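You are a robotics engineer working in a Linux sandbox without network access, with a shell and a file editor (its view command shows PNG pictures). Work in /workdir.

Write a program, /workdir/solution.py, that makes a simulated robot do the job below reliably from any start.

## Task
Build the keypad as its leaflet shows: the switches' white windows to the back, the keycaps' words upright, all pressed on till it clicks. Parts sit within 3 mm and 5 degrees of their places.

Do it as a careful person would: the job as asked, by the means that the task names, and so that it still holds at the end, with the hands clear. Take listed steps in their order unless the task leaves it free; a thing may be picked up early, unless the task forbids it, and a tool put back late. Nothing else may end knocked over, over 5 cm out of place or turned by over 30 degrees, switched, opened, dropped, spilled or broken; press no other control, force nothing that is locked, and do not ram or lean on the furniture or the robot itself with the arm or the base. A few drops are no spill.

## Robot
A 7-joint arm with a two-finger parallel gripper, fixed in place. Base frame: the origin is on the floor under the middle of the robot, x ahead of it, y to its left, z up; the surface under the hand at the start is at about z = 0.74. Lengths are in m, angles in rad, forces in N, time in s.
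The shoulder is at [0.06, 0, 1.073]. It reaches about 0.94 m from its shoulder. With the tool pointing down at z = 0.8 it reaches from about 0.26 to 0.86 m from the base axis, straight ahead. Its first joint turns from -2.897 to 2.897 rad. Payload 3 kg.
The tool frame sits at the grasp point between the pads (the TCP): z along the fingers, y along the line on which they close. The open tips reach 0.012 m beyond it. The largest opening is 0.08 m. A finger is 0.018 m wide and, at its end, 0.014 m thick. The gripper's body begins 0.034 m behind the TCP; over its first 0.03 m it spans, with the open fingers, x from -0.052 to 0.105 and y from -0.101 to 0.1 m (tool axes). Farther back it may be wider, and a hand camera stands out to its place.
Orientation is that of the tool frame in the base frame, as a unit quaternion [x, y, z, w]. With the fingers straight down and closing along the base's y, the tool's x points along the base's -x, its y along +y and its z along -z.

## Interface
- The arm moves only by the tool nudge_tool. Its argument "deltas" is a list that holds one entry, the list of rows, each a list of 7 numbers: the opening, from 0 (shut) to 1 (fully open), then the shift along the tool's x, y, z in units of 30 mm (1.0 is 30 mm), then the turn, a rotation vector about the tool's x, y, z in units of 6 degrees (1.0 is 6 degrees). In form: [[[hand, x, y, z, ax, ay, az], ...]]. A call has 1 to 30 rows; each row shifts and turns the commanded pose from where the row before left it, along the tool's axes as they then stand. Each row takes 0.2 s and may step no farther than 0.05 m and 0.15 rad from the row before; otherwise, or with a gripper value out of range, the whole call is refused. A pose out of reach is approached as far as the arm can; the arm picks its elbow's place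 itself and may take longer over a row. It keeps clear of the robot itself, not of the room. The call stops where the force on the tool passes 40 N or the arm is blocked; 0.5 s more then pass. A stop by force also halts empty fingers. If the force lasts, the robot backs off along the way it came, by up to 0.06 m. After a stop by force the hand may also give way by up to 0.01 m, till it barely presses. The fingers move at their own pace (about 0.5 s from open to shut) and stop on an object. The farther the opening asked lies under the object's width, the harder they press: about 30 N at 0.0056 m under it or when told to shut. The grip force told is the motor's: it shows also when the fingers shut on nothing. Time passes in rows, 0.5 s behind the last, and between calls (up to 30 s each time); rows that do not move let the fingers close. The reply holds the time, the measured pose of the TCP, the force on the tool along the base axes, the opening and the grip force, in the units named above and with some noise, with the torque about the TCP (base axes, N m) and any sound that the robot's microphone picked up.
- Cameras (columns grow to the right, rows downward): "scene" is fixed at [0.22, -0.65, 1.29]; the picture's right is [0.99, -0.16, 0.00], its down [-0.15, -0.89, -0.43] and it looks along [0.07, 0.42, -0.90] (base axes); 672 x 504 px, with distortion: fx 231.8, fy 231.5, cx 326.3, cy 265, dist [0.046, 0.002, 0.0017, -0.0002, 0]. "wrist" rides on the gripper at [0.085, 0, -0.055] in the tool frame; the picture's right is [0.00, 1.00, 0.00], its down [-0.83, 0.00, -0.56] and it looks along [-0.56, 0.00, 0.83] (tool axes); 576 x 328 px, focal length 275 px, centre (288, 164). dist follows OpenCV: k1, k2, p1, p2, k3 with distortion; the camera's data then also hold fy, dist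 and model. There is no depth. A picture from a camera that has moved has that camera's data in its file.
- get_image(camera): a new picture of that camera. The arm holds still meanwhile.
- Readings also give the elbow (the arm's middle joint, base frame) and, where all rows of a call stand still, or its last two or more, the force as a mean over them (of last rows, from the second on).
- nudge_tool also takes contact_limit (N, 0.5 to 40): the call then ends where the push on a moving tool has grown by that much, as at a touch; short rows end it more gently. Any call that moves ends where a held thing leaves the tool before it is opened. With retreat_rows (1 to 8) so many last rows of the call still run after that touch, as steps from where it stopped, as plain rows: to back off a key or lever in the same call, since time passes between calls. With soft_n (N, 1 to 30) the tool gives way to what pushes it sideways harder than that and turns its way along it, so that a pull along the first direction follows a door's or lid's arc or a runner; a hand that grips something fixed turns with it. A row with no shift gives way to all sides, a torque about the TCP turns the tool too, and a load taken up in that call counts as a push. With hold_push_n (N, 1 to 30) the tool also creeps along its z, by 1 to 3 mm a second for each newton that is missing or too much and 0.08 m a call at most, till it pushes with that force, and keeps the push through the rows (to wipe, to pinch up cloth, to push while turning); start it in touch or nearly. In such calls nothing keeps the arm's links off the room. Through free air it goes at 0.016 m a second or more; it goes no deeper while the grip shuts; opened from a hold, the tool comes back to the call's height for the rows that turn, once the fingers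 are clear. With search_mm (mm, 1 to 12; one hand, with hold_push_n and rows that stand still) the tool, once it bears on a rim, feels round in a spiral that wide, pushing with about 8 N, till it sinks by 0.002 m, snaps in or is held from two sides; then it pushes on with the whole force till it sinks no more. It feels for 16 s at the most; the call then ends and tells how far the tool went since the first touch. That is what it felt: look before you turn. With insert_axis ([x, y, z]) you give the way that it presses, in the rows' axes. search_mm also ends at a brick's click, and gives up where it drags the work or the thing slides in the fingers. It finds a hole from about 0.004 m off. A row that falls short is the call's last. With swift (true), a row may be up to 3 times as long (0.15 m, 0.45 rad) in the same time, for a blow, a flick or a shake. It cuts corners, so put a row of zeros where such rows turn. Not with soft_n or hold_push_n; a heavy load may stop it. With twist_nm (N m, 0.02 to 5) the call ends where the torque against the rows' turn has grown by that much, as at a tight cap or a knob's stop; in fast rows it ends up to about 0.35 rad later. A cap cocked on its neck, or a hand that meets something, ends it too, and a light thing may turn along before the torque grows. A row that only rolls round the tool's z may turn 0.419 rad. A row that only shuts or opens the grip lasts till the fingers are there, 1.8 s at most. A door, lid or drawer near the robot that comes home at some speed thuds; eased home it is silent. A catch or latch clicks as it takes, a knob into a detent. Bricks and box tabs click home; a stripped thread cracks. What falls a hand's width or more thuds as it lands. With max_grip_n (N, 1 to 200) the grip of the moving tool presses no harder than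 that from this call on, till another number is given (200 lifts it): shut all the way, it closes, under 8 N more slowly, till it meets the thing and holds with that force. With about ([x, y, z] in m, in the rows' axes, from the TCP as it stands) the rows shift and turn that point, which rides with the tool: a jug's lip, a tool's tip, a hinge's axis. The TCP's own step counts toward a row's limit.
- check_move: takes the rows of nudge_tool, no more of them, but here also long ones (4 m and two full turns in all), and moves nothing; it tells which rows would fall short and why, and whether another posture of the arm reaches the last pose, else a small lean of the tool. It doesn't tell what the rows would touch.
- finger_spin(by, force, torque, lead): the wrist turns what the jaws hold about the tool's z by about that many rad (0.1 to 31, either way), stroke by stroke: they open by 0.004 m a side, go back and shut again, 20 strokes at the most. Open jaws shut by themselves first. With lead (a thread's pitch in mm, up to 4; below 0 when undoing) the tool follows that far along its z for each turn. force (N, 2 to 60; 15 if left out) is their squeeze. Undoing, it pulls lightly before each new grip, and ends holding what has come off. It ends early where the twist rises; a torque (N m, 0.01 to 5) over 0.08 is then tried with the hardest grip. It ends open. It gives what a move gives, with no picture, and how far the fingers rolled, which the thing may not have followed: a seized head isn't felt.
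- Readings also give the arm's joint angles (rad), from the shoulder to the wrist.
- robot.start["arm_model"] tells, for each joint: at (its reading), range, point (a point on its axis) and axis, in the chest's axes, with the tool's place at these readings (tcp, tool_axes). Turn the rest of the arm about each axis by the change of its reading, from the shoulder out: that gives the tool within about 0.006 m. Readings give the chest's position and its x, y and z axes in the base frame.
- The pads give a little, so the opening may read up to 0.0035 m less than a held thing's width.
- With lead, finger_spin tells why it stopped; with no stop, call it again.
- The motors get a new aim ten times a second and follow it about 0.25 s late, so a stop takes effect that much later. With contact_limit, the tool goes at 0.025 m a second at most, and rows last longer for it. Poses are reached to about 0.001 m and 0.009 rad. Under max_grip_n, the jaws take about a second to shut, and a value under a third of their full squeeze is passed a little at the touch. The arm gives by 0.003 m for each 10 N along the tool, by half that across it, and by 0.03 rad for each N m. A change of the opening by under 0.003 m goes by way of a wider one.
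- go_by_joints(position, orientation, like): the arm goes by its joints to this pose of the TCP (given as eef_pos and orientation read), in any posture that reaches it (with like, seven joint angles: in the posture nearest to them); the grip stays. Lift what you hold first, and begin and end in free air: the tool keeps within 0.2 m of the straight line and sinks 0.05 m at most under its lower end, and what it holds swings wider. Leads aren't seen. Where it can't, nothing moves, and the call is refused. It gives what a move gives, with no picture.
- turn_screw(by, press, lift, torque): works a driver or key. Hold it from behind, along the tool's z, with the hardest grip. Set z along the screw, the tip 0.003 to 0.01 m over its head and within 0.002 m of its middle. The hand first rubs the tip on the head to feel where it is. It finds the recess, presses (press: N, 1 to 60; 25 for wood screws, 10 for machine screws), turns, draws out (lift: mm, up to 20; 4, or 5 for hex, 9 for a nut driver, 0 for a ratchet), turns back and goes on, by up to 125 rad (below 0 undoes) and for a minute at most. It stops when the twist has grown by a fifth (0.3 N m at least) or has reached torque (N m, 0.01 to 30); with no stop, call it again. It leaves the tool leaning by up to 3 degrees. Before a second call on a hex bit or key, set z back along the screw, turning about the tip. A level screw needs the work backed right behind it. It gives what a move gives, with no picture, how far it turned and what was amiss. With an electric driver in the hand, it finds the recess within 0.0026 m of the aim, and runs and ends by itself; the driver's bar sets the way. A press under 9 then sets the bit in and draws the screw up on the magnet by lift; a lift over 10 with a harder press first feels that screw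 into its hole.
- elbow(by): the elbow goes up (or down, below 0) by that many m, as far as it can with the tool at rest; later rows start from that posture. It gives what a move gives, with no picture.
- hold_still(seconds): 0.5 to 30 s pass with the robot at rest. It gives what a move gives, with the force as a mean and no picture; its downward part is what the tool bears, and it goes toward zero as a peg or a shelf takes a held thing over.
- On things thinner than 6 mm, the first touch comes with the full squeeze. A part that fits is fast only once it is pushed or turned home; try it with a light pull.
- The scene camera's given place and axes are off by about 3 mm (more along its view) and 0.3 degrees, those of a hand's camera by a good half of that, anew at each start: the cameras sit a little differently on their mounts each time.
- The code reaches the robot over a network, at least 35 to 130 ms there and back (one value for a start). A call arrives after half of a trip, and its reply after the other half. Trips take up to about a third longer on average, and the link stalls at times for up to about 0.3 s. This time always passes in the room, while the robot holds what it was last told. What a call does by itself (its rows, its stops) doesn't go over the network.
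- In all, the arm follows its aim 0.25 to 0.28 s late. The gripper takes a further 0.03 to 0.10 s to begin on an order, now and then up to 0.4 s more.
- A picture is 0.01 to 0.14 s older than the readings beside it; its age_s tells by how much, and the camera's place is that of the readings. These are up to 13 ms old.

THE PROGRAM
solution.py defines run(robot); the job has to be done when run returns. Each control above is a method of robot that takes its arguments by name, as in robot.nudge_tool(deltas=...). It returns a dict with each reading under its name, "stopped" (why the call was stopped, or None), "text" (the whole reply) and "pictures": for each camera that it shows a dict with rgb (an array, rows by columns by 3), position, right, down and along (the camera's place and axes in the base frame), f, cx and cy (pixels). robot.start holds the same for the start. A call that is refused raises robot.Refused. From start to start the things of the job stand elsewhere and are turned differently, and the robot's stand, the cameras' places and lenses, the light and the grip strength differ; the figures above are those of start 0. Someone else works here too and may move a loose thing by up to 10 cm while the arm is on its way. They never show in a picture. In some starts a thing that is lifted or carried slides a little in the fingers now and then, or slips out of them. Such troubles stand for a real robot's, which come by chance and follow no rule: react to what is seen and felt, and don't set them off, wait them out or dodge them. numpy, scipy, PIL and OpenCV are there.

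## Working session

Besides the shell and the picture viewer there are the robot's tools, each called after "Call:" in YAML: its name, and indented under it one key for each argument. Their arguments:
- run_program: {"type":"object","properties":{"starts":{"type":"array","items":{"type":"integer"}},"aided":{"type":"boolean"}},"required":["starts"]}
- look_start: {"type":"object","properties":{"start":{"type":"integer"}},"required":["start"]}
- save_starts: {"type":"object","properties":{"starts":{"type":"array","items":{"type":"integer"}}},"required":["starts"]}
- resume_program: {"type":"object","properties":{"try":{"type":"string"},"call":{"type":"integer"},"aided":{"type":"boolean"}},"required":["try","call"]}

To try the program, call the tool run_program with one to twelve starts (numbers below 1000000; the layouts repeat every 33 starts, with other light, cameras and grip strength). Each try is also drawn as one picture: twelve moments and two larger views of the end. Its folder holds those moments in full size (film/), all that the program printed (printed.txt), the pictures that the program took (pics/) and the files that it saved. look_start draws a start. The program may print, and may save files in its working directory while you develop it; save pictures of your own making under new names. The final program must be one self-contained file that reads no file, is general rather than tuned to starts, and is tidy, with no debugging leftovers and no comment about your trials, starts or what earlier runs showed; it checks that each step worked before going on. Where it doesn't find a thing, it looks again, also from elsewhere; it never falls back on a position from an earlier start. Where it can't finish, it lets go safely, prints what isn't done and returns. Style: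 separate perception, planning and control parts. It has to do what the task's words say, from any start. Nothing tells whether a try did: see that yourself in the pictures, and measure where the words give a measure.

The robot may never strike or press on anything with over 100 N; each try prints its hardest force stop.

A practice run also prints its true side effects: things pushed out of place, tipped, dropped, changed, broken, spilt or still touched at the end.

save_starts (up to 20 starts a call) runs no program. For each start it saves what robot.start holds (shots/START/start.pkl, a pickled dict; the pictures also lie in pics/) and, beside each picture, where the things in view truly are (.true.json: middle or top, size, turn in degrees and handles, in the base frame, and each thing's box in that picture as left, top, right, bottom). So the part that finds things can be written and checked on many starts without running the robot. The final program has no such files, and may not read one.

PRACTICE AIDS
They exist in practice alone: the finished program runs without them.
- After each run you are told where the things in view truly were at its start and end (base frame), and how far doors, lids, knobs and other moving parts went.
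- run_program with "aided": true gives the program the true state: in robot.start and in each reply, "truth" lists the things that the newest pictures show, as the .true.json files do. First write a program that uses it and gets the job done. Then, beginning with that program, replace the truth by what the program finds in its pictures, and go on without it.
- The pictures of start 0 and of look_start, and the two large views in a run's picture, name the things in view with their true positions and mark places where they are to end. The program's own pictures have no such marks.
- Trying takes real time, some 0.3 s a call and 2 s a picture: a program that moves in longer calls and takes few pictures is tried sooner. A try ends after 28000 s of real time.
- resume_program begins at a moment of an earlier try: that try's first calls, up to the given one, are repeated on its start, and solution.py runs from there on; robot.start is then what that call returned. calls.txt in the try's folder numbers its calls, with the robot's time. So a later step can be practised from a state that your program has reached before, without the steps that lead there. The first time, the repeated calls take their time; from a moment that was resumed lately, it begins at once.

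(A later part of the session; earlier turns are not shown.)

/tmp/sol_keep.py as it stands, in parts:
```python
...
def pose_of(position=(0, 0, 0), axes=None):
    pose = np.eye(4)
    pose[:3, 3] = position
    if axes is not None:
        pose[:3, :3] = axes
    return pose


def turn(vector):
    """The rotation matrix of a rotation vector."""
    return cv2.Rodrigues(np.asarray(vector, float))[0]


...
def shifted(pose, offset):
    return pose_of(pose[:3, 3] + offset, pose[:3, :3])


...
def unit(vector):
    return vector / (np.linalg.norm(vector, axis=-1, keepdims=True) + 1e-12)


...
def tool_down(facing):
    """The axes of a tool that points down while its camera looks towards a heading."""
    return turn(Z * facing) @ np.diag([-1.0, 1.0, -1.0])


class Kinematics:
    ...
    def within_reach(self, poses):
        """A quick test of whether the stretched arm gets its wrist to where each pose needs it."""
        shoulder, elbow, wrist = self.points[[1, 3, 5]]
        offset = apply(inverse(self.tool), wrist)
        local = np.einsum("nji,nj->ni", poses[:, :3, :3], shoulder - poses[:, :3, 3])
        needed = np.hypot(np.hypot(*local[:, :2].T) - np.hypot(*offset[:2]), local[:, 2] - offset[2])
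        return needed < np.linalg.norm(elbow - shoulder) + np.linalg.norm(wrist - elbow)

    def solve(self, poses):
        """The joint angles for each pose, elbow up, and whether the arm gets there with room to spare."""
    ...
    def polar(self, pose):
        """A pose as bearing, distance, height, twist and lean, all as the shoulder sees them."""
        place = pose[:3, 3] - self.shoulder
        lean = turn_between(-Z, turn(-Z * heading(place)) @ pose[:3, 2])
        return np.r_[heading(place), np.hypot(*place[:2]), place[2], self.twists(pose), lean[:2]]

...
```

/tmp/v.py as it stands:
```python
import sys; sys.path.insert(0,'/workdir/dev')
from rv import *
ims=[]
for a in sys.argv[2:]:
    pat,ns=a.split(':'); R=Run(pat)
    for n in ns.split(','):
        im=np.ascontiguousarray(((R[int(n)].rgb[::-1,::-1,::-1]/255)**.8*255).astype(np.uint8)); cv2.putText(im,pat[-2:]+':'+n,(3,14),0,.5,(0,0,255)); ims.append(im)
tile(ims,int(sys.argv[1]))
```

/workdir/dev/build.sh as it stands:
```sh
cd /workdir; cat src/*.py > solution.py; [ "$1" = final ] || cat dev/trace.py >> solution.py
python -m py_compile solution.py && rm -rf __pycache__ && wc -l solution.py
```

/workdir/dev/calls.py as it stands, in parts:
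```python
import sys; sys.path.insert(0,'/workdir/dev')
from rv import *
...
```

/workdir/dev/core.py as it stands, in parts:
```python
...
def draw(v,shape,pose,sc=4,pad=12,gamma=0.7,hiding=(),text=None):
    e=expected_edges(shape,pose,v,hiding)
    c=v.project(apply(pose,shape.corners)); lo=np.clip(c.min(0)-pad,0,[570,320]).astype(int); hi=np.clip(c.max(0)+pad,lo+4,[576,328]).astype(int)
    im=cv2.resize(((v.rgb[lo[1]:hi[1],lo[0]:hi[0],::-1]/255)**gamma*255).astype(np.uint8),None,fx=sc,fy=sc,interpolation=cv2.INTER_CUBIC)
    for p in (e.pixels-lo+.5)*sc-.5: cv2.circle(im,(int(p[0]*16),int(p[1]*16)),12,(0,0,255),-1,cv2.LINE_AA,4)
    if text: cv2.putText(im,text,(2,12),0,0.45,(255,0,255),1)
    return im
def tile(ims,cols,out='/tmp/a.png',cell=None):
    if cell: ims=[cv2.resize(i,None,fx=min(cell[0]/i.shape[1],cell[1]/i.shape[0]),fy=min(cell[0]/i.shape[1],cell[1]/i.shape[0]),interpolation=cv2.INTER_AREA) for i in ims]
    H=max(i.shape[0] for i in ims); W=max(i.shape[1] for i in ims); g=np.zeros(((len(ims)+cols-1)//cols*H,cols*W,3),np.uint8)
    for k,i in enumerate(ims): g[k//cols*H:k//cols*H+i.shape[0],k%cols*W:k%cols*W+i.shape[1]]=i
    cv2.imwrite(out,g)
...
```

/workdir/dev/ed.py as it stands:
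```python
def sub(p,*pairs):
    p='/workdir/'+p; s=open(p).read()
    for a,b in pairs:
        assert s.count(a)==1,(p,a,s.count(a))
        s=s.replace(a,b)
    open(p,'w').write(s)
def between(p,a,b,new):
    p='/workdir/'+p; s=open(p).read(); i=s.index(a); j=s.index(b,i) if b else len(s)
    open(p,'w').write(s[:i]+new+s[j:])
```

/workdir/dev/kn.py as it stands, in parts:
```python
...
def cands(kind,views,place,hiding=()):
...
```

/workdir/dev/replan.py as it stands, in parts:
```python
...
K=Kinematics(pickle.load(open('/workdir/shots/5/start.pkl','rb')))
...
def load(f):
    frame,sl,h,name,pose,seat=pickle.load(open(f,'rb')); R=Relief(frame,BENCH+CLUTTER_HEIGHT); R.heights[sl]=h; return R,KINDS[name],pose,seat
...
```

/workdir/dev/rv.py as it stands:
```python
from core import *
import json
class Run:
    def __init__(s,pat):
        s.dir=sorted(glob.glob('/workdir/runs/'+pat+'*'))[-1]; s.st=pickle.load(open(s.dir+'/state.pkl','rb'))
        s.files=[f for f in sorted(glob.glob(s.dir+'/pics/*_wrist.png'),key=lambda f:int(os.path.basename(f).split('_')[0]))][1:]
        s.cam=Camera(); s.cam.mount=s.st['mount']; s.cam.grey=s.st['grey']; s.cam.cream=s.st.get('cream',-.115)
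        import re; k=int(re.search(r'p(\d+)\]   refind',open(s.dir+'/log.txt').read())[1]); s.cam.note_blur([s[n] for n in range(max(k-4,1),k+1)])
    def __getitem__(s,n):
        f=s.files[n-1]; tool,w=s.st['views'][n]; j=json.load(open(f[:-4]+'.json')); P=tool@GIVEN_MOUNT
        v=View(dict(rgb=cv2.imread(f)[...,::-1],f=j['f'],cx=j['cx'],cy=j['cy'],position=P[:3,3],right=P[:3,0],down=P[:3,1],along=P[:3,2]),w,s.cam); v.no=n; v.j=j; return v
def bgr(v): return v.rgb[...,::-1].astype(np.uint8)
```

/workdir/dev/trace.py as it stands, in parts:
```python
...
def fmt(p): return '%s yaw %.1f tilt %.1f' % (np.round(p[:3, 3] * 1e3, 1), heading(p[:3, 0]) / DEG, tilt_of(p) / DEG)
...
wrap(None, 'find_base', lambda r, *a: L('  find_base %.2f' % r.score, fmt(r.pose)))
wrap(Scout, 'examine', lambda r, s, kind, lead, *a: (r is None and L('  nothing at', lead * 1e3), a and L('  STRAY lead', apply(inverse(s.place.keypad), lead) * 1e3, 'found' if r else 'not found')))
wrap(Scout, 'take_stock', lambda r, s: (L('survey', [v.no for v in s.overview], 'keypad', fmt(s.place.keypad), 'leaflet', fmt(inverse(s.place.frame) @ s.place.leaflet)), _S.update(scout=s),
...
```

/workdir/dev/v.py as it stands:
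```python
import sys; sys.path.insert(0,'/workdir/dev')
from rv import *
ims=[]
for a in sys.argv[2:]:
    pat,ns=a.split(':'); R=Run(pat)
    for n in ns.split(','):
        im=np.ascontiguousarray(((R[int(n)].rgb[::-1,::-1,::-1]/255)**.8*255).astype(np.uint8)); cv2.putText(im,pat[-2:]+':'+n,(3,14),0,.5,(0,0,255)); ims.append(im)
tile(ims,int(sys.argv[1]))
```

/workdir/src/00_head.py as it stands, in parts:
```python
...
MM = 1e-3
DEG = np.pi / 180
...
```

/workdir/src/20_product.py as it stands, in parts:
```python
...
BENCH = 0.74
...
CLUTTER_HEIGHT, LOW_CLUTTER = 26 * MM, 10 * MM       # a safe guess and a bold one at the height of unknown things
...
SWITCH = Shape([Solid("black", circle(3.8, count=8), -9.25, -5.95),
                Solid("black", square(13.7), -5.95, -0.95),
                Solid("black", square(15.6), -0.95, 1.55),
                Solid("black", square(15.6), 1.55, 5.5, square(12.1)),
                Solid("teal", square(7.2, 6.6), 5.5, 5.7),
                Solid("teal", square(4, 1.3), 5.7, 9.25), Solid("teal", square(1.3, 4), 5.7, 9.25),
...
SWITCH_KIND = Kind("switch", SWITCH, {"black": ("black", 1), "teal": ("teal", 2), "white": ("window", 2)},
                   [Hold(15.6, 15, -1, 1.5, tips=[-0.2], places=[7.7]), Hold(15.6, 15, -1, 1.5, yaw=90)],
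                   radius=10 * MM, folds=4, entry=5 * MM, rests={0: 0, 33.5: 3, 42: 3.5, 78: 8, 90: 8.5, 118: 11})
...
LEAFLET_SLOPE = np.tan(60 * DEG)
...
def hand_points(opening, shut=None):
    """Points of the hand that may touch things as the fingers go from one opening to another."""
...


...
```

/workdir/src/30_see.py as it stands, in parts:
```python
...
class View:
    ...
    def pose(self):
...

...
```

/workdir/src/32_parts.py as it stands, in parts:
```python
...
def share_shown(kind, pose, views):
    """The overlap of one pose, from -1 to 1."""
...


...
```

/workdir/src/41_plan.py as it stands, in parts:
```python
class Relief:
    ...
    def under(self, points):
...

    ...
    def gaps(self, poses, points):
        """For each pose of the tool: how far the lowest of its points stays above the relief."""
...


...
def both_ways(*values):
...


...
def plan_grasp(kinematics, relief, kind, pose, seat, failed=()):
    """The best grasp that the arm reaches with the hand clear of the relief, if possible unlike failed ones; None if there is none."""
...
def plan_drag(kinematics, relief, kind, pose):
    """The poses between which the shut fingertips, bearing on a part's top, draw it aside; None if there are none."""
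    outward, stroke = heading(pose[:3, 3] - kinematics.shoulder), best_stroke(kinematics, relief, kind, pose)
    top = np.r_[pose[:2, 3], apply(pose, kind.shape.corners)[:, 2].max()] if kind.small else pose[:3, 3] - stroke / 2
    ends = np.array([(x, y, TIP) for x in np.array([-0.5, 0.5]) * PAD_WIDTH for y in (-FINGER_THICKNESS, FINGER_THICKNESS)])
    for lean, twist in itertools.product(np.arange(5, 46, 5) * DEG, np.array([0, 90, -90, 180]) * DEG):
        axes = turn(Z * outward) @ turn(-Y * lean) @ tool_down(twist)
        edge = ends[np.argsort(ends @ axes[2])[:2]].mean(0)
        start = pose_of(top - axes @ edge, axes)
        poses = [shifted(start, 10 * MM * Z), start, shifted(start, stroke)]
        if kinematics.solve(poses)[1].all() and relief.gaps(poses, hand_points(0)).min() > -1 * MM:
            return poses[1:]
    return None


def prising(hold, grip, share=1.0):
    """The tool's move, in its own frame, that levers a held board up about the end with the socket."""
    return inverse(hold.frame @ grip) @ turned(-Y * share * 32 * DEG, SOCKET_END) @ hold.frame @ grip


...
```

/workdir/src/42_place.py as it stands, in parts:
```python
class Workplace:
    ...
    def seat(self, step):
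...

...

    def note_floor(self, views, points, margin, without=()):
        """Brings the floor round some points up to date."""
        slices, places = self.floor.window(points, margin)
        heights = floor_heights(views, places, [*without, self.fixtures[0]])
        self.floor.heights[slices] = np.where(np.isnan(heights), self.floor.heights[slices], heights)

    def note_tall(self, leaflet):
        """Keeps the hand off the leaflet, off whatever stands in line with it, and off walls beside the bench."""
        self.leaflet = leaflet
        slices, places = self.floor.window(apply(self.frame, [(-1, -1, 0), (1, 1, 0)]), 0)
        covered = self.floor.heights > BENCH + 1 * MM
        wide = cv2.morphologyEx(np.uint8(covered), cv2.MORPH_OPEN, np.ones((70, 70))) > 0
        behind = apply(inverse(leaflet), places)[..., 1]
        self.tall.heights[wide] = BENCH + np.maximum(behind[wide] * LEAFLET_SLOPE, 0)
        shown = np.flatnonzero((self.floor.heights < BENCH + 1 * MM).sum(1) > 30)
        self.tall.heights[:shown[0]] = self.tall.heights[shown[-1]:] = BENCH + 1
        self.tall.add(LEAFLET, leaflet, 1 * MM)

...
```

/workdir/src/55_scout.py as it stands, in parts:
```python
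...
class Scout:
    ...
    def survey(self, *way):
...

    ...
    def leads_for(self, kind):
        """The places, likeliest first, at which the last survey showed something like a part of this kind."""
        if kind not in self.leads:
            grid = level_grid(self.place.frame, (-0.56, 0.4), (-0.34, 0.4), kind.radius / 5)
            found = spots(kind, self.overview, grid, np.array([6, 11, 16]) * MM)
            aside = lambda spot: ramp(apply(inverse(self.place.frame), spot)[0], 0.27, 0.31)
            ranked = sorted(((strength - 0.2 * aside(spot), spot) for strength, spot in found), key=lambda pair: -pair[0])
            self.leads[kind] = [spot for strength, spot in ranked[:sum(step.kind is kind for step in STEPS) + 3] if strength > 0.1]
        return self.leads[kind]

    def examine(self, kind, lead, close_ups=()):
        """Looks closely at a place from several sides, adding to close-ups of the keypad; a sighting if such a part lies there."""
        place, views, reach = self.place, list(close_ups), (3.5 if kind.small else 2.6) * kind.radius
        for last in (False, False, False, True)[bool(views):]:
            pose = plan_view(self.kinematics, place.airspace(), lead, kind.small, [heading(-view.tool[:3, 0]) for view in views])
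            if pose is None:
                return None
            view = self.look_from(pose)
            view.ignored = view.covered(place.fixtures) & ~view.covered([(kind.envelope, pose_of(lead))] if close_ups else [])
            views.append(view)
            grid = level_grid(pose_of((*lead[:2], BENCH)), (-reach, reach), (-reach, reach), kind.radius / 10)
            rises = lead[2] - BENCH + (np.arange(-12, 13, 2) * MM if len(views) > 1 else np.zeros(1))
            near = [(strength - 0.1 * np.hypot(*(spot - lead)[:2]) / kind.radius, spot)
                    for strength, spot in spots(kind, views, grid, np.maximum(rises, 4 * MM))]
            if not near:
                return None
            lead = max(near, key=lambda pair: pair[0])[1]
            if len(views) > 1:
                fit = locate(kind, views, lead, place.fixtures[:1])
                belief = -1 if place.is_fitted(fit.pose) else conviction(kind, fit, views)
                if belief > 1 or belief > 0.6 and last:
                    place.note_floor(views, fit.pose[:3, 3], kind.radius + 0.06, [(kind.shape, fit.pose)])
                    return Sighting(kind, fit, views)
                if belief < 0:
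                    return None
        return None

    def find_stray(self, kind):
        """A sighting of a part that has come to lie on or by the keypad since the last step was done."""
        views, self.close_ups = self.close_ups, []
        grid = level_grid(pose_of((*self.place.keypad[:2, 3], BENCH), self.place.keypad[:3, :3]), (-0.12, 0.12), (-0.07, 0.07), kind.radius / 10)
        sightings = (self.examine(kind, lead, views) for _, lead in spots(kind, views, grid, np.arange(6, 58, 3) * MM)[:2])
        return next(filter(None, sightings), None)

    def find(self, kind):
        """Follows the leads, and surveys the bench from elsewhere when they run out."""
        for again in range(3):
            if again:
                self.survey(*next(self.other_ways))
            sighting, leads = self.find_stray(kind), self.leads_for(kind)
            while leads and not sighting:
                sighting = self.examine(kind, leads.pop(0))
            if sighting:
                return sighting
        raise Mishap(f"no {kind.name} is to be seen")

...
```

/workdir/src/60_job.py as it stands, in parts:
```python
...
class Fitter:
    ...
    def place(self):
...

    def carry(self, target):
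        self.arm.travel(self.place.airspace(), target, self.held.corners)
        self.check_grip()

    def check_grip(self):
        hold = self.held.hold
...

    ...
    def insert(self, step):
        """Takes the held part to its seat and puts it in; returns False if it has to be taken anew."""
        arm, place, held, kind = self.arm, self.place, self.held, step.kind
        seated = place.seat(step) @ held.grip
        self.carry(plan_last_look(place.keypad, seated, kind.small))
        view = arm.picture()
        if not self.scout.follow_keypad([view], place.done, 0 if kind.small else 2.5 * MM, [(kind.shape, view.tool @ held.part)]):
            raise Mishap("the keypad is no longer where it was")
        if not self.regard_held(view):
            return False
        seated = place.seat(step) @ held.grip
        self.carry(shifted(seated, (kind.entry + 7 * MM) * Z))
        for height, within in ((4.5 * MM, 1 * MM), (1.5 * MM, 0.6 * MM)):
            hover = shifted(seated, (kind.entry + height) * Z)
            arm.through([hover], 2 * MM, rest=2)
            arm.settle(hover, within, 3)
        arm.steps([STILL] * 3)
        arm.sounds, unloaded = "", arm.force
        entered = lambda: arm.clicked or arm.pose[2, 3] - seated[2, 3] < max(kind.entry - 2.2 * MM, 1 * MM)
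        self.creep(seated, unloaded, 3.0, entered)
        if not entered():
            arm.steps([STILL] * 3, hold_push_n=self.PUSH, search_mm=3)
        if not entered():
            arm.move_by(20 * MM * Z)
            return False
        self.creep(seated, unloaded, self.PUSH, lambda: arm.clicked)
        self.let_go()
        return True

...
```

View /tmp/a.png

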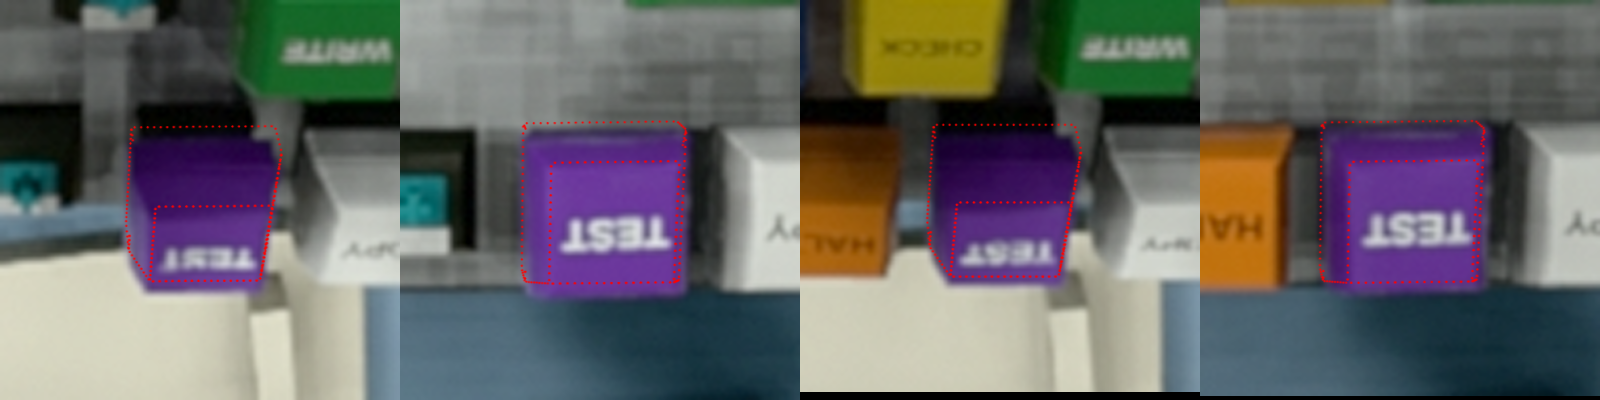

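```bash
cd /workdir; awk '/STEP switch for the purple/{f=1} /STEP switch for the yellow/{f=0} /STEP switch for the orange/{f=1} /STEP switch for the blue/{f=0} f' runs/039_start82/log.txt | grep -v "share\|fit pick\|follow_keypad" | cut -c1-250 | head -60
```

```text
[ 397  762s p89] STEP switch for the purple key real 520
[ 402  772s p91]   seen switch [90, 91] [564.   70.7 748.6] yaw -44.1 tilt 0.0 edge 0.67 ov 0.67  belief 2.12
[ 402  772s p91]   grasp MOUNTS hold 0 r 0.514 twist -51 lean 0 pitch 0 askew 0 open 7.0 tip [ 7.7 -0.2]
[ 411  791s p92]   picked w 14.7 off [-0.42  0.    0.61]
[ 413  795s p93]   fit regard_held [93] score 0.59 moved [ 0.29  0.03 -0.   -0.   -0.01  0.  ]
[ 415  798s p93]    stopped stopped in row 5: the held thing left the tool; the commanded pose is now the measured one [0.5772, -0.191, 0.7893] [-2.5, 0.2, -0.1]
[ 417  801s p93]    HEARD snap [0.5761, -0.1908, 0.7872]
[ 424  808s p93]   creep -0.1,0.0,7.0(-0,-4,4.9) -0.2,-0.1,7.0(1,-1,2.8) -0.2,0.0,6.9(0,-3,7.5)
[ 425  814s p93]    SEARCH [0.5748, -0.1916, 0.7867] [0.4, -1.3, -0.1] the tool went since the first touch: [-0.0014, -0.0008, -0.0003] | stopped in row 3: it sank and bears again, or is held from two sides; the commanded pose is now the measured one
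[ 426  815s p93]    HEARD pop, pop [0.5768, -0.1916, 0.8068]
[ 428  820s p93]    stopped stopped in row 4: the force on the tool changed by as much as was asked; the commanded pose now lies on the ro [0.3488, -0.4192, 0.7678] [0.1, 0.7, 2.2]
[ 428  820s p93]   let go [ 348.8 -419.2  767.8] yaw 89.8 tilt 179.7 F [0.1 0.7 2.2]
[ 434  830s p95]   seen switch [94, 95] [ 349.4 -412.7  748. ] yaw -90.7 tilt 0.0 edge 0.76 ov 0.72  belief 2.53
[ 434  830s p95]   grasp MOUNTS hold 0 r 0.510 twist -35 lean 0 pitch 0 askew 0 open 7.0 tip [ 7.7 -0.2]
[ 443  850s p96]   picked w 14.8 off [ 0.17  0.   -0.64]
[ 445  854s p97]   fit regard_held [97] score 0.50 moved [ 0.35  0.11 -0.   -0.01  0.    0.01]
[ 453  864s p97]    HEARD snap [0.5744, -0.1924, 0.7815]
[ 453  864s p97]   creep 0.3,-0.4,5.1(-0,0,-0.1) 0.4,-0.5,2.8(-0,0,0.0)
[ 453  864s p97]   let go [ 574.4 -192.4  781.5] yaw 89.8 tilt 179.9 F [0.27 0.   0.04]
[ 459  873s p99]   fit fit_at_seat [98, 99] score 0.75 moved [ 0.04  0.21  1.55 -0.57  1.29  0.5 ]
[ 459  873s p99]   seated switch for the purple key 1.5 ov 0.74 kp [ 559.2 -205.4  752. ] yaw -90.3 tilt 0.0
[ 489  924s p105] STEP switch for the orange key real 660
[ 493  932s p107]   seen switch [106, 107] [ 401.2 -164.2  748.6] yaw 83.6 tilt 0.0 edge 0.77 ov 0.66  belief 2.53
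[ 493  932s p107]   grasp MOUNTS hold 0 r 0.376 twist 108 lean 0 pitch 0 askew 0 open 7.0 tip [ 7.7 -0.2]
[ 502  950s p108]   picked w 14.6 off [ 0.08  0.   -1.13]
[ 504  957s p109]   fit regard_held [109] score 0.59 moved [ 0.86 -0.04 -0.   -0.    0.    0.  ]
[ 515  970s p109]   creep 0.5,0.4,6.2(0,-0,0.0) 0.6,0.1,4.9(0,-0,-0.2) 0.6,0.1,3.8(-1,1,-0.2) 0.7,0.1,2.2(-1,0,0.8)
[ 519  975s p109]   creep 0.7,0.1,1.4(-1,0,1.4) 0.3,-0.1,1.0(2,0,3.2) 0.3,-0.1,1.0(2,1,3.5) 0.3,-0.0,0.9(-2,-0,6.9)
[ 519  975s p109]   let go [ 574.5 -214.   779.1] yaw 90.2 tilt 179.9 F [-0.34  1.57  6.93]
[ 525  985s p111]   fit fit_at_seat [110, 111] score 0.68 moved [ 0.17  0.31  1.68 -0.76  0.43  0.38]
[ 525  985s p111]   seated switch for the orange key 1.7 ov 0.71 kp [ 559.1 -205.6  752. ] yaw -90.4 tilt 0.0
[ 527  994s p111]    HEARD snap [0.5743, -0.2065, 0.7903]
[ 527  994s p111]    stopped stopped in row 9: the force on the tool changed by as much as was asked; the commanded pose now lies on the ro [0.5743, -0.2065, 0.7903] [0.0, -0.1, -0.4]
[ 528  995s p111]    stopped stopped in row 3: the force on the tool changed by as much as was asked; the commanded pose now lies on the ro [0.574, -0.206, 0.7898] [0.9, -1.2, -0.5]
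[ 529  997s p111]    FORCE [0.5742, -0.2061, 0.7896] [-3.9, 0.9, 9.5]
[ 530  999s p111]   PRESSED True
[ 534 1005s p113]   fit fit_at_seat [112, 113] score 0.75 moved [0.29 0.19 0.5  0.32 0.24 0.05]
[ 534 1005s p113]   seated switch for the orange key 0.5 ov 0.84 kp [ 559.1 -205.6  752. ] yaw -90.3 tilt 0.0
```

```bash
cd /workdir; cat > /tmp/e.py <<'E'
import sys; sys.path.insert(0,'/workdir/dev')
from ed import *
sub('src/60_job.py',
('''        seated = place.seat(step) @ held.grip
        self.carry(shifted(seated, (kind.entry + 7 * MM) * Z))
''','''        seated, arm.sounds = place.seat(step) @ held.grip, ""
        self.carry(shifted(seated, (kind.entry + 7 * MM) * Z))
'''),
('''        arm.sounds, unloaded = "", arm.force
''','''        self.check_grip()
        unloaded = arm.force
'''),
('self.PUSH, lambda: arm.clicked)','self.PUSH, lambda: arm.clicked and arm.force[2] - unloaded[2] > self.PUSH / 2)'))
E
python /tmp/e.py; awk '/STEP switch for the blue/{f=1} /STEP red keycap/{f=0} f' runs/039_start79/log.txt | grep -E "seen|MISHAP|picked|STEP|let go|grasp" | cut -c1-140 | head -50; grep "let go" runs/039_start79/log.txt | cut -c1-80 | head -20
```

```text
[ 621 1357s p152] STEP switch for the blue key real 1224
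[ 625 1367s p154]   seen switch [153, 154] [560.3 123.8 748.5] yaw -5.6 tilt 82.7 edge 0.34 ov 0.59  belief 0.47
[ 628 1380s p155]   seen switch [153, 154, 155] [561.  123.8 746.8] yaw -118.6 tilt 84.6 edge 0.34 ov 0.54  belief 0.45
[ 631 1394s p156]   seen switch [153, 154, 155, 156] [560.8 123.9 747.5] yaw -101.0 tilt 82.2 edge 0.35 ov 0.48  belief 0.48
[ 635 1408s p158]   seen switch [157, 158] [229.    3.3 756.3] yaw -106.7 tilt 151.7 edge 0.22 ov 0.86  belief -0.15
[ 639 1420s p160]   seen switch [159, 160] [210.8 -45.1 749.4] yaw 80.8 tilt 127.9 edge 0.20 ov 0.79  belief -0.26
[ 643 1432s p162]   seen switch [161, 162] [ 190.6 -131.1  753.5] yaw 86.1 tilt 123.7 edge 0.30 ov 0.80  belief 0.27
[ 645 1442s p163]   seen switch [161, 162, 163] [ 195.5 -130.3  757.3] yaw 48.2 tilt 110.7 edge 0.24 ov 0.72  belief -0.03
[ 649 1458s p165]   seen switch [164, 165] [ 199.6 -187.4  752.6] yaw 0.8 tilt 104.6 edge 0.20 ov 0.85  belief -0.27
[ 653 1472s p167]   seen switch [166, 167] [ 222.2 -348.1  750.3] yaw -90.7 tilt 0.0 edge 0.18 ov -0.73  belief -2.10
[ 657 1488s p169]   seen switch [168, 169] [ 208.2 -270.2  750.1] yaw 139.8 tilt 114.2 edge 0.30 ov 0.18  belief 0.24
[ 659 1496s p170]   seen switch [168, 169, 170] [ 205.6 -267.9  750.8] yaw -40.0 tilt 101.3 edge 0.11 ov -0.25  belief -0.69
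[ 663 1511s p172]   seen switch [171, 172] [ 188.8 -439.8  752.4] yaw 173.4 tilt 166.7 edge 0.15 ov 0.04  belief -0.49
[ 668 1525s p174]   seen switch [173, 174] [ 223.1 -368.7  747.8] yaw -17.7 tilt 117.7 edge 0.23 ov -0.62  belief -1.73
[ 687 1566s p183]   seen switch [181, 182, 183] [ 544.4 -199.1  761.2] yaw -179.8 tilt 0.0 edge 0.00 ov -0.03  belief -1.25
[ 694 1586s p186]   seen switch [185, 186] [561.5 124.3 746.6] yaw -6.3 tilt 72.5 edge 0.33 ov 0.51  belief 0.41
[ 696 1596s p187]   seen switch [185, 186, 187] [561.  123.7 746.4] yaw -83.2 tilt 85.4 edge 0.29 ov 0.50  belief 0.20
[ 699 1606s p188]   seen switch [185, 186, 187, 188] [560.7 123.9 746.5] yaw -6.4 tilt 82.5 edge 0.32 ov 0.49  belief 0.37
[ 703 1624s p190]   seen switch [189, 190] [ 196.5 -157.6  752.5] yaw -19.8 tilt 142.1 edge 0.21 ov 0.89  belief -0.22
[ 723 1666s p199]   seen switch [197, 198, 199] [ 547.4 -195.8  747.6] yaw -88.3 tilt 83.9 edge 0.00 ov 0.03  belief -1.25
[ 727 1678s p201]   seen switch [200, 201] [561.2 124.5 746.8] yaw -5.0 tilt 70.6 edge 0.33 ov 0.51  belief 0.40
[ 729 1688s p202]   seen switch [200, 201, 202] [560.4 123.8 747.9] yaw 175.1 tilt 80.5 edge 0.32 ov 0.38  belief 0.37
[ 731 1697s p203]   seen switch [200, 201, 202, 203] [560.7 124.  747.2] yaw -85.4 tilt 80.3 edge 0.31 ov 0.47  belief 0.30
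[ 731 1697s p203] MISHAP no switch is to be seen [0.5421, 0.1198, 0.8168] w 0.0799 q [-0.682, 0.532, 0.843, 2.349, -0.789, 0.562, -2.592]
[ 753 1739s p211] STEP switch for the blue key real 1656
[ 757 1752s p213]   seen switch [212, 213] [561.3 124.6 747.2] yaw -95.3 tilt 71.2 edge 0.36 ov 0.48  belief 0.57
[ 759 1762s p214]   seen switch [212, 213, 214] [561.1 124.2 746.6] yaw 73.5 tilt 81.4 edge 0.31 ov 0.52  belief 0.32
[ 761 1771s p215]   seen switch [212, 213, 214, 215] [561.  124.2 747.2] yaw -89.1 tilt 79.1 edge 0.33 ov 0.44  belief 0.41
[ 782 1819s p224]   seen switch [222, 223, 224] [ 546.  -205.8  749.2] yaw -99.2 tilt 0.0 edge 0.00 ov -0.02  belief -1.25
[ 786 1832s p226]   seen switch [225, 226] [560.5 123.7 747.9] yaw 173.8 tilt 81.3 edge 0.40 ov 0.47  belief 0.77
[ 789 1844s p227]   seen switch [225, 226, 227] [561.1 123.8 746.8] yaw -114.9 tilt 82.0 edge 0.35 ov 0.52  belief 0.50
[ 792 1859s p228]   seen switch [225, 226, 227, 228] [560.7 124.1 746.8] yaw -8.8 tilt 79.1 edge 0.33 ov 0.48  belief 0.42
[ 796 1874s p230]   seen switch [229, 230] [230.4   1.4 759.4] yaw 87.4 tilt 134.0 edge 0.19 ov 0.88  belief -0.29
[ 800 1886s p232]   seen switch [231, 232] [214.5 -36.4 756. ] yaw -4.1 tilt 57.0 edge 0.02 ov 0.51  belief -1.13
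[ 804 1897s p234]   seen switch [233, 234] [ 192.8 -132.1  755. ] yaw 88.4 tilt 145.7 edge 0.30 ov 0.88  belief 0.23
[ 806 1906s p235]   seen switch [233, 234, 235] [ 191.1 -150.5  764.9] yaw -171.5 tilt 152.7 edge 0.28 ov 0.84  belief 0.13
[ 808 1916s p236]   seen switch [233, 234, 235, 236] [ 190.  -151.1  766.6] yaw -171.6 tilt 153.2 edge 0.22 ov 0.85  belief -0.16
[ 812 1928s p238]   seen switch [237, 238] [ 206.9 -159.6  759.3] yaw 179.9 tilt 169.7 edge 0.31 ov 0.75  belief 0.28
[ 814 1937s p239]   seen switch [237, 238, 239] [ 206.3 -172.6  760.4] yaw 156.9 tilt 137.5 edge 0.19 ov 0.84  belief -0.28
[ 819 1956s p241]   seen switch [240, 241] [ 222.2 -348.2  749.7] yaw -90.2 tilt 0.0 edge 0.19 ov -0.75  belief -2.15
[ 823 1971s p243]   seen switch [242, 243] [ 208.  -269.4  748.8] yaw -40.8 tilt 112.8 edge 0.23 ov 0.20  belief -0.09
[ 827 1982s p245]   seen switch [244, 245] [ 180.4 -434.6  758.8] yaw 0.6 tilt 0.0 edge 0.08 ov 0.05  belief -0.83
[ 831 1994s p247]   seen switch [246, 247] [ 222.6 -447.2  754.1] yaw 179.4 tilt 0.0 edge 0.17 ov -0.85  belief -2.51
[ 835 2007s p249]   seen switch [248, 249] [ 223.4 -431.5  749.4] yaw -11.2 tilt 85.5 edge 0.25 ov -0.74  belief -2.14
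[ 855 2051s p258]   seen switch [256, 257, 258] [ 544.4 -199.3  761.3] yaw 178.6 tilt 0.0 edge 0.00 ov -0.03  belief -1.25
[ 862 2071s p261]   seen switch [260, 261] [561.3 123.4 745.5] yaw -123.5 tilt 87.0 edge 0.41 ov 0.58  belief 0.78
[ 864 2081s p262]   seen switch [260, 261, 262] [561.  123.6 746.5] yaw -9.1 tilt 85.3 edge 0.31 ov 0.53  belief 0.29
[ 867 2092s p263]   seen switch [260, 261, 262, 263] [560.7 123.7 746.9] yaw -88.7 tilt 83.2 edge 0.34 ov 0.46  belief 0.45
[ 871 2110s p265]   seen switch [264, 265] [ 198.  -121.3  752.4] yaw 162.3 tilt 141.2 edge 0.32 ov 0.86  belief 0.35
[ 873 2119s p266]   seen switch [264, 265, 266] [ 198.1 -120.5  752.7] yaw 63.0 tilt 130.4 edge 0.22 ov 0.88  belief -0.13
[  48  111s p17]   let go [395.1  10.1 765. ] yaw 74.5 tilt 179.8 F [-0.7  0.4 -
[  67  168s p20]   let go [ 501.7 -100.1  772.1] yaw 179.7 tilt 179.6 F [-0.7  0
[  91  234s p23]   let go [ 457.4 -425.6  764.9] yaw 104.5 tilt 180.0 F [-0.3 -0
[ 111  287s p26]   let go [ 474.8 -421.2  766.1] yaw 135.0 tilt 179.9 F [-0.8  0
[ 130  333s p29]   let go [441.9 -60.6 753.9] yaw 89.7 tilt 179.6 F [-0.5 -0.4 -
[ 188  437s p41]   let go [ 560.4 -205.9  772.1] yaw -90.4 tilt 179.5 F [-2.52  
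[ 240  523s p55]   let go [ 560.  -229.1  775.4] yaw -89.9 tilt 179.7 F [-0.6  -
[ 285  604s p69]   let go [ 543.9 -158.3  779.6] yaw 89.8 tilt 179.7 F [-1.83  1
[ 309  671s p76]   let go [557.9 131.5 755.7] yaw -60.8 tilt 135.5 F [ 0.   0.2 
[ 323  708s p79]   let go [558.8 121.5 756.5] yaw -135.5 tilt 150.1 F [ 0.3 -0.2
[ 350  751s p83]   let go [ 575.7 -169.7  779.3] yaw 89.6 tilt 179.9 F [-0.94 -0
[ 414  902s p104]   let go [561.6 117.9 756.8] yaw 89.3 tilt 135.9 F [-0.2 -0.3 
[ 439  977s p111]   let go [562.9 130.3 770.4] yaw -90.4 tilt 135.6 F [0.1 0.3 1
[ 475 1069s p119]   let go [ 543.7 -180.9  779.4] yaw 89.4 tilt 179.8 F [-0.27  
[ 510 1132s p125]   let go [ 575.8 -190.8  779.8] yaw 89.8 tilt 179.7 F [-1.94 -
[ 542 1194s p131]   let go [ 543.7 -203.1  779.6] yaw 89.4 tilt 179.9 F [-0.22 -
[ 586 1297s p146]   let go [ 420.4 -323.8  755.4] yaw 179.8 tilt 150.1 F [ 0.1 -
[ 615 1348s p150]   let go [ 576.  -213.1  780.4] yaw 89.8 tilt 180.0 F [-1.91 -
[1180 3034s p398]   let go [561.5 136.6 756.5] yaw 89.6 tilt 138.3 F [-0.6 -0.3 
[1211 3091s p402]   let go [ 543.6 -224.8  779.6] yaw -91.0 tilt 179.6 F [1.07 0
```

```bash
cd /workdir/dev; grep -B3 "\[1180 " ../runs/039_start79/log.txt | head -3 | cut -c1-150; awk '/\[11[5-8][0-9] /' ../runs/039_start79/log.txt | grep "seen" | tail -2 | cut -c1-150; python - <<'E'
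from kn import *
R=Run('039_start79'); ims=[]
for nos in ([153,154,155,156],[225,226,227,228]):
    vs=[R[n] for n in nos]; c=cands(SWITCH_KIND,vs,np.array([.561,.124,.747]))
    for m,f in c[:4]: print('  %.2f edge %.2f ov %.2f'%(m,f.score,share_shown(SWITCH_KIND,f.pose,vs)),fmt(f.pose),f.pose[:3,2])
    ims+=[draw(v,SWITCH,c[0][1].pose,5,gamma=.6) for v in vs]
tile(ims,4,cell=(300,300))
E
```

```text
[1170 3017s p398]   fit pick [394, 395, 396, 397, 398] score 0.42 moved [-0.16  0.22 -0.04  0.24 -0.29 -1.58]
[1177 3026s p398]   picked w 15.3 off [0.41 0.   0.81]
[1179 3033s p398]    stopped stopped in row 10: the force on the tool changed by as much as was asked; the commanded pose now lies on the r [0.5617, 0
[1167 3000s p397]   seen switch [394, 395, 396, 397] [560.8 123.7 747. ] yaw -93.8 tilt 81.8 edge 0.38 ov 0.47  belief 0.63
[1186 3046s p400]   seen switch [399, 400] [562.3 138.2 747.9] yaw -89.4 tilt 29.1 edge 0.46 ov 0.50  belief 1.06
  0.70 edge 0.43 ov 0.47 [560.79 123.74 747.73] yaw -101.9 tilt 82.6 [0.15 0.98 0.13]
  0.70 edge 0.42 ov 0.48 [560.86 123.81 747.75] yaw 71.5 tilt 82.4 [0.13 0.98 0.13]
  0.69 edge 0.39 ov 0.51 [560.78 123.77 747.72] yaw -8.3 tilt 82.8 [0.14 0.98 0.12]
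  0.62 edge 0.41 ov 0.38 [560.77 123.82 747.74] yaw 172.2 tilt 81.5 [0.13 0.98 0.15]
  0.68 edge 0.44 ov 0.44 [560.82 123.82 747.49] yaw -94.7 tilt 76.4 [0.18 0.95 0.23]
  0.68 edge 0.39 ov 0.50 [561.02 123.79 747.31] yaw -8.1 tilt 80.7 [0.13 0.98 0.16]
  0.63 edge 0.41 ov 0.45 [560.93 123.97 747.04] yaw 85.9 tilt 77.3 [0.16 0.96 0.22]
  0.62 edge 0.44 ov 0.43 [560.76 123.93 747.23] yaw -92.9 tilt 74.4 [0.19 0.94 0.27]
```

View /tmp/a.png

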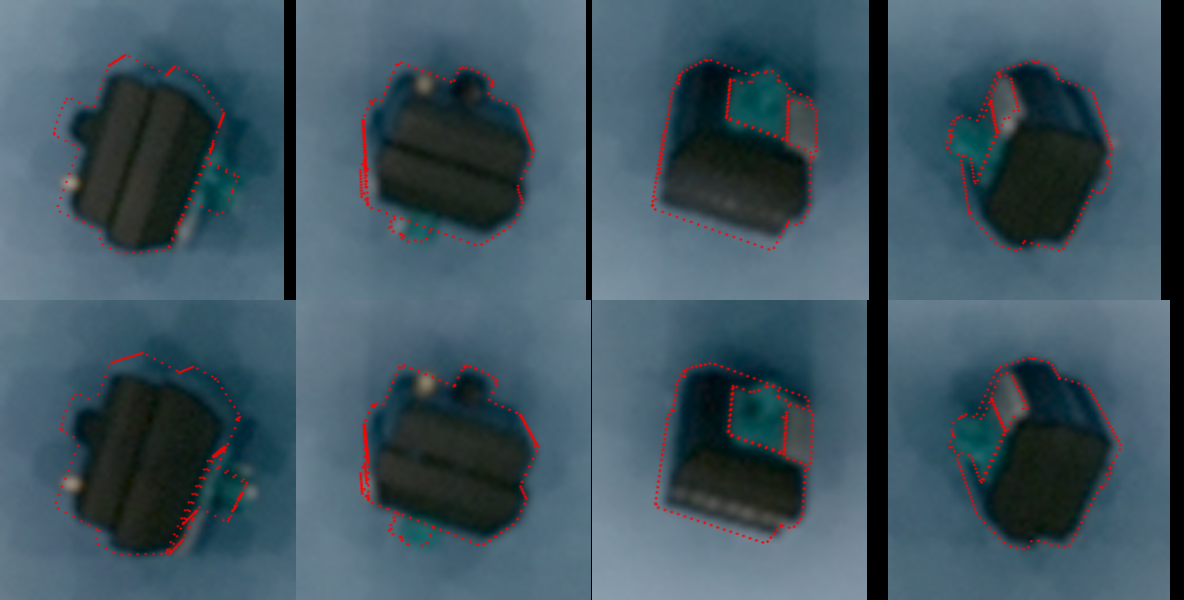

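```bash
cd /workdir; cat > /tmp/e.py <<'E'
import sys; sys.path.insert(0,'/workdir/dev')
from ed import *
between('src/41_plan.py','    for lean, twist in itertools.product(np.arange(5, 46, 5)','def prising','''    ways = itertools.product(np.arange(5, 51, 5) * DEG, both_ways(15, 30, 45, 60, 75, 90) * DEG, np.arange(0, 360, 15) * DEG)
    axes = np.array([turn(Z * (outward + side)) @ turn(-Y * lean) @ tool_down(twist) for lean, side, twist in
                     sorted(ways, key=lambda way: way[0] + 0.3 * abs(way[1]) + 0.6 * abs(np.sin(2 * way[2])))])
    lowest_ends = unit(np.exp(-(axes[:, 2] @ ends.T) / (0.2 * MM) + 60)) ** 2 @ ends
    starts = np.array([pose_of(top - rotation @ end, rotation) for rotation, end in zip(axes, lowest_ends)])
    for offset in (0 * Z, 10 * MM * Z, stroke):
        poses = pose_of(offset) @ starts
        starts = starts[kinematics.within_reach(poses) & (relief.gaps(poses, hand_points(0)) > -1 * MM)]
        if not len(starts):
            return None
    good = kinematics.solve(pose_of(10 * MM * Z) @ starts)[1] & kinematics.solve(starts)[1] & kinematics.solve(pose_of(stroke) @ starts)[1]
    return (starts[good.argmax()], shifted(starts[good.argmax()], stroke)) if good.any() else None


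''')
sub('src/41_plan.py',('''    lowest_ends = unit(np.exp(-(axes[:, 2] @ ends.T) / (0.2 * MM) + 60)) ** 2 @ ends
    starts = np.array([pose_of(top - rotation @ end, rotation) for rotation, end in zip(axes, lowest_ends)])
''','''    levels = axes[:, 2] @ ends.T
    starts = np.array([pose_of(top - rotation @ ends[level < level.min() + 0.1 * MM].mean(0), rotation) for rotation, level in zip(axes, levels)])
'''))
sub('src/42_place.py',
('''        self.tall.heights[wide] = BENCH + np.maximum(behind[wide] * LEAFLET_SLOPE, 0)
''','''        regions = ndimage.label(wide)[0]
        self.tall.heights[wide] = BENCH + np.maximum(behind * LEAFLET_SLOPE, LOW_CLUTTER * (regions == regions[0, 0]))[wide]
'''),
('''    def note_floor(self''','''    def is_open(self, point):
        """Whether a point is over the bench and not over the leaflet."""
        return self.tall.under(point) < BENCH + LOW_CLUTTER / 2

    def note_floor(self'''))
sub('src/55_scout.py',
('for strength, spot in found), key','for strength, spot in found\n                             if self.place.is_open(spot)), key'),
('def examine(self, kind, lead, close_ups=()):','def examine(self, kind, lead, least_belief, close_ups=()):'),
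('belief > 0.6 and last','belief > least_belief and last'),
('def find_stray(self, kind):','def find_stray(self, kind, least_belief):'),
('self.examine(kind, lead, views) for','self.examine(kind, lead, least_belief, views) for'),
('''        for again in range(3):
            if again:
                self.survey(*next(self.other_ways))
            sighting, leads = self.find_stray(kind), self.leads_for(kind)
            while leads and not sighting:
                sighting = self.examine(kind, leads.pop(0))''','''        for again, least_belief in enumerate((0.6, 0.5, 0.35)):
            if again:
                self.survey(*next(self.other_ways))
            sighting, leads = self.find_stray(kind, least_belief), self.leads_for(kind)
            while leads and not sighting:
                sighting = self.examine(kind, leads.pop(0), least_belief)'''))
sub('dev/trace.py',("lambda r, s, kind, lead, *a: (r is None","lambda r, s, kind, lead, least, *a: (r is None"))
E
python /tmp/e.py; cd dev; python - <<'E'
from replan import *
for f in ['039_start85/plan447','039_start85/plan475']+[x[len('/workdir/runs/'):-4] for x in glob.glob('/workdir/runs/039_start[78][13]/plan*.pkl')]:
    R,kind,pose,seat=load('/workdir/runs/'+f+'.pkl')
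    if plan_grasp(K,R,kind,pose,seat) is not None: continue
    t=time.time(); w=plan_drag(K,R,kind,pose)
    print(f,kind.name,pose[:3,3],'NONE' if w is None else ('polar',K.polar(w[0])*[57.3,1,1,57.3,57.3,57.3],'stroke',(w[1]-w[0])[:3,3]*1e3,'gap',R.gaps(list(w),hand_points(0))*1e3),'%.1fs'%(time.time()-t))
E
```

```text
039_start85/plan447 white keycap [ 0.87 -0.05  0.75] ('polar', array([ -3.07,   0.81,   0.77,  44.62,  38.57, -10.61]), 'stroke', array([-19.96,   1.21,   0.  ]), 'gap', array([2.38, 2.38])) 0.4s
039_start85/plan475 white keycap [ 0.87 -0.05  0.75] ('polar', array([ -3.1 ,   0.81,   0.77,  44.62,  38.57, -10.61]), 'stroke', array([-19.96,   1.22,   0.  ]), 'gap', array([2.94, 2.94])) 0.3s
039_start83/plan134 plate [ 0.68 -0.15  0.75] ('polar', array([-12.73,   0.63,   0.77,  -0.43,  -0.04,  -5.  ]), 'stroke', array([ 23.44, -15.32,   0.  ]), 'gap', array([6.57, 6.57])) 0.7s
039_start83/plan142 plate [ 0.7  -0.16  0.75] ('polar', array([-14.91,   0.66,   0.77,   1.05,   0.09,  -5.  ]), 'stroke', array([19.4 , 20.19,  0.  ]), 'gap', array([7.44, 6.77])) 0.9s
039_start83/plan151 plate [ 0.72 -0.14  0.75] ('polar', array([-11.54,   0.7 ,   0.77,  -0.39,  -0.03,  -5.  ]), 'stroke', array([-27.72,  -3.93,   0.  ]), 'gap', array([7.3 , 8.64])) 0.8s
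039_start71/plan413 red keycap [0.84 0.39 0.74] ('polar', array([ 26.61,   0.87,   0.77,   0.  ,  -0.  , -30.  ]), 'stroke', array([-17.88,  -8.96,   0.  ]), 'gap', array([10.44, 10.44])) 0.4s
039_start71/plan618 orange keycap [0.94 0.26 0.76] NONE 0.3s
039_start81/plan704 green keycap [ 0.8  -0.46  0.75] ('polar', array([-31.74,   0.87,   0.77, 180.01,   0.  , -35.  ]), 'stroke', array([-17.01,  10.52,   0.  ]), 'gap', array([ 2.72, 10.76])) 0.3s
```

```bash
cd /workdir/dev; grep -B6 -A12 "cannot get at the orange" ../runs/039_start71/log.txt | grep -E "seen|MISHAP|grasp" | cut -c1-150; python v.py 2 $(grep -B6 "cannot get at the orange" ../runs/039_start71/log.txt | grep seen | tail -1 | sed 's/.*keycap \[\([0-9]*\), \([0-9]*\).*/039_start71:\1,\2/')
```

```text
[ 614 1170s p139]   seen orange keycap [138, 139] [794.  117.3 757. ] yaw -134.4 tilt 0.0 edge 0.34 ov 1.00 word 0.33 0.04 belief -0.06
[ 618 1178s p141]   seen orange keycap [140, 141] [941.1 260.7 758.4] yaw 110.2 tilt 140.9 edge 0.63 ov 0.96 word 0.00 0.00 belief 1.90
[ 618 1178s p141] MISHAP the fingers cannot get at the orange keycap [0.8651, 0.2196, 0.8603] w 0.0797 q [0.166, 1.162, 0.185, 0.833, -0.126, 0.956, -
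[ 641 1225s p151]   seen orange keycap [150, 151] [632.4 241.  748.2] yaw 143.4 tilt 23.4 edge 0.63 ov 0.91 word 0.86 0.52 belief 1.92
[ 641 1225s p151]   grasp rest 0 hold 1 r 0.616 twist 31 lean 5 pitch 18 askew 0 open 7.0 tip [ 5.71 -1.4 ]
```

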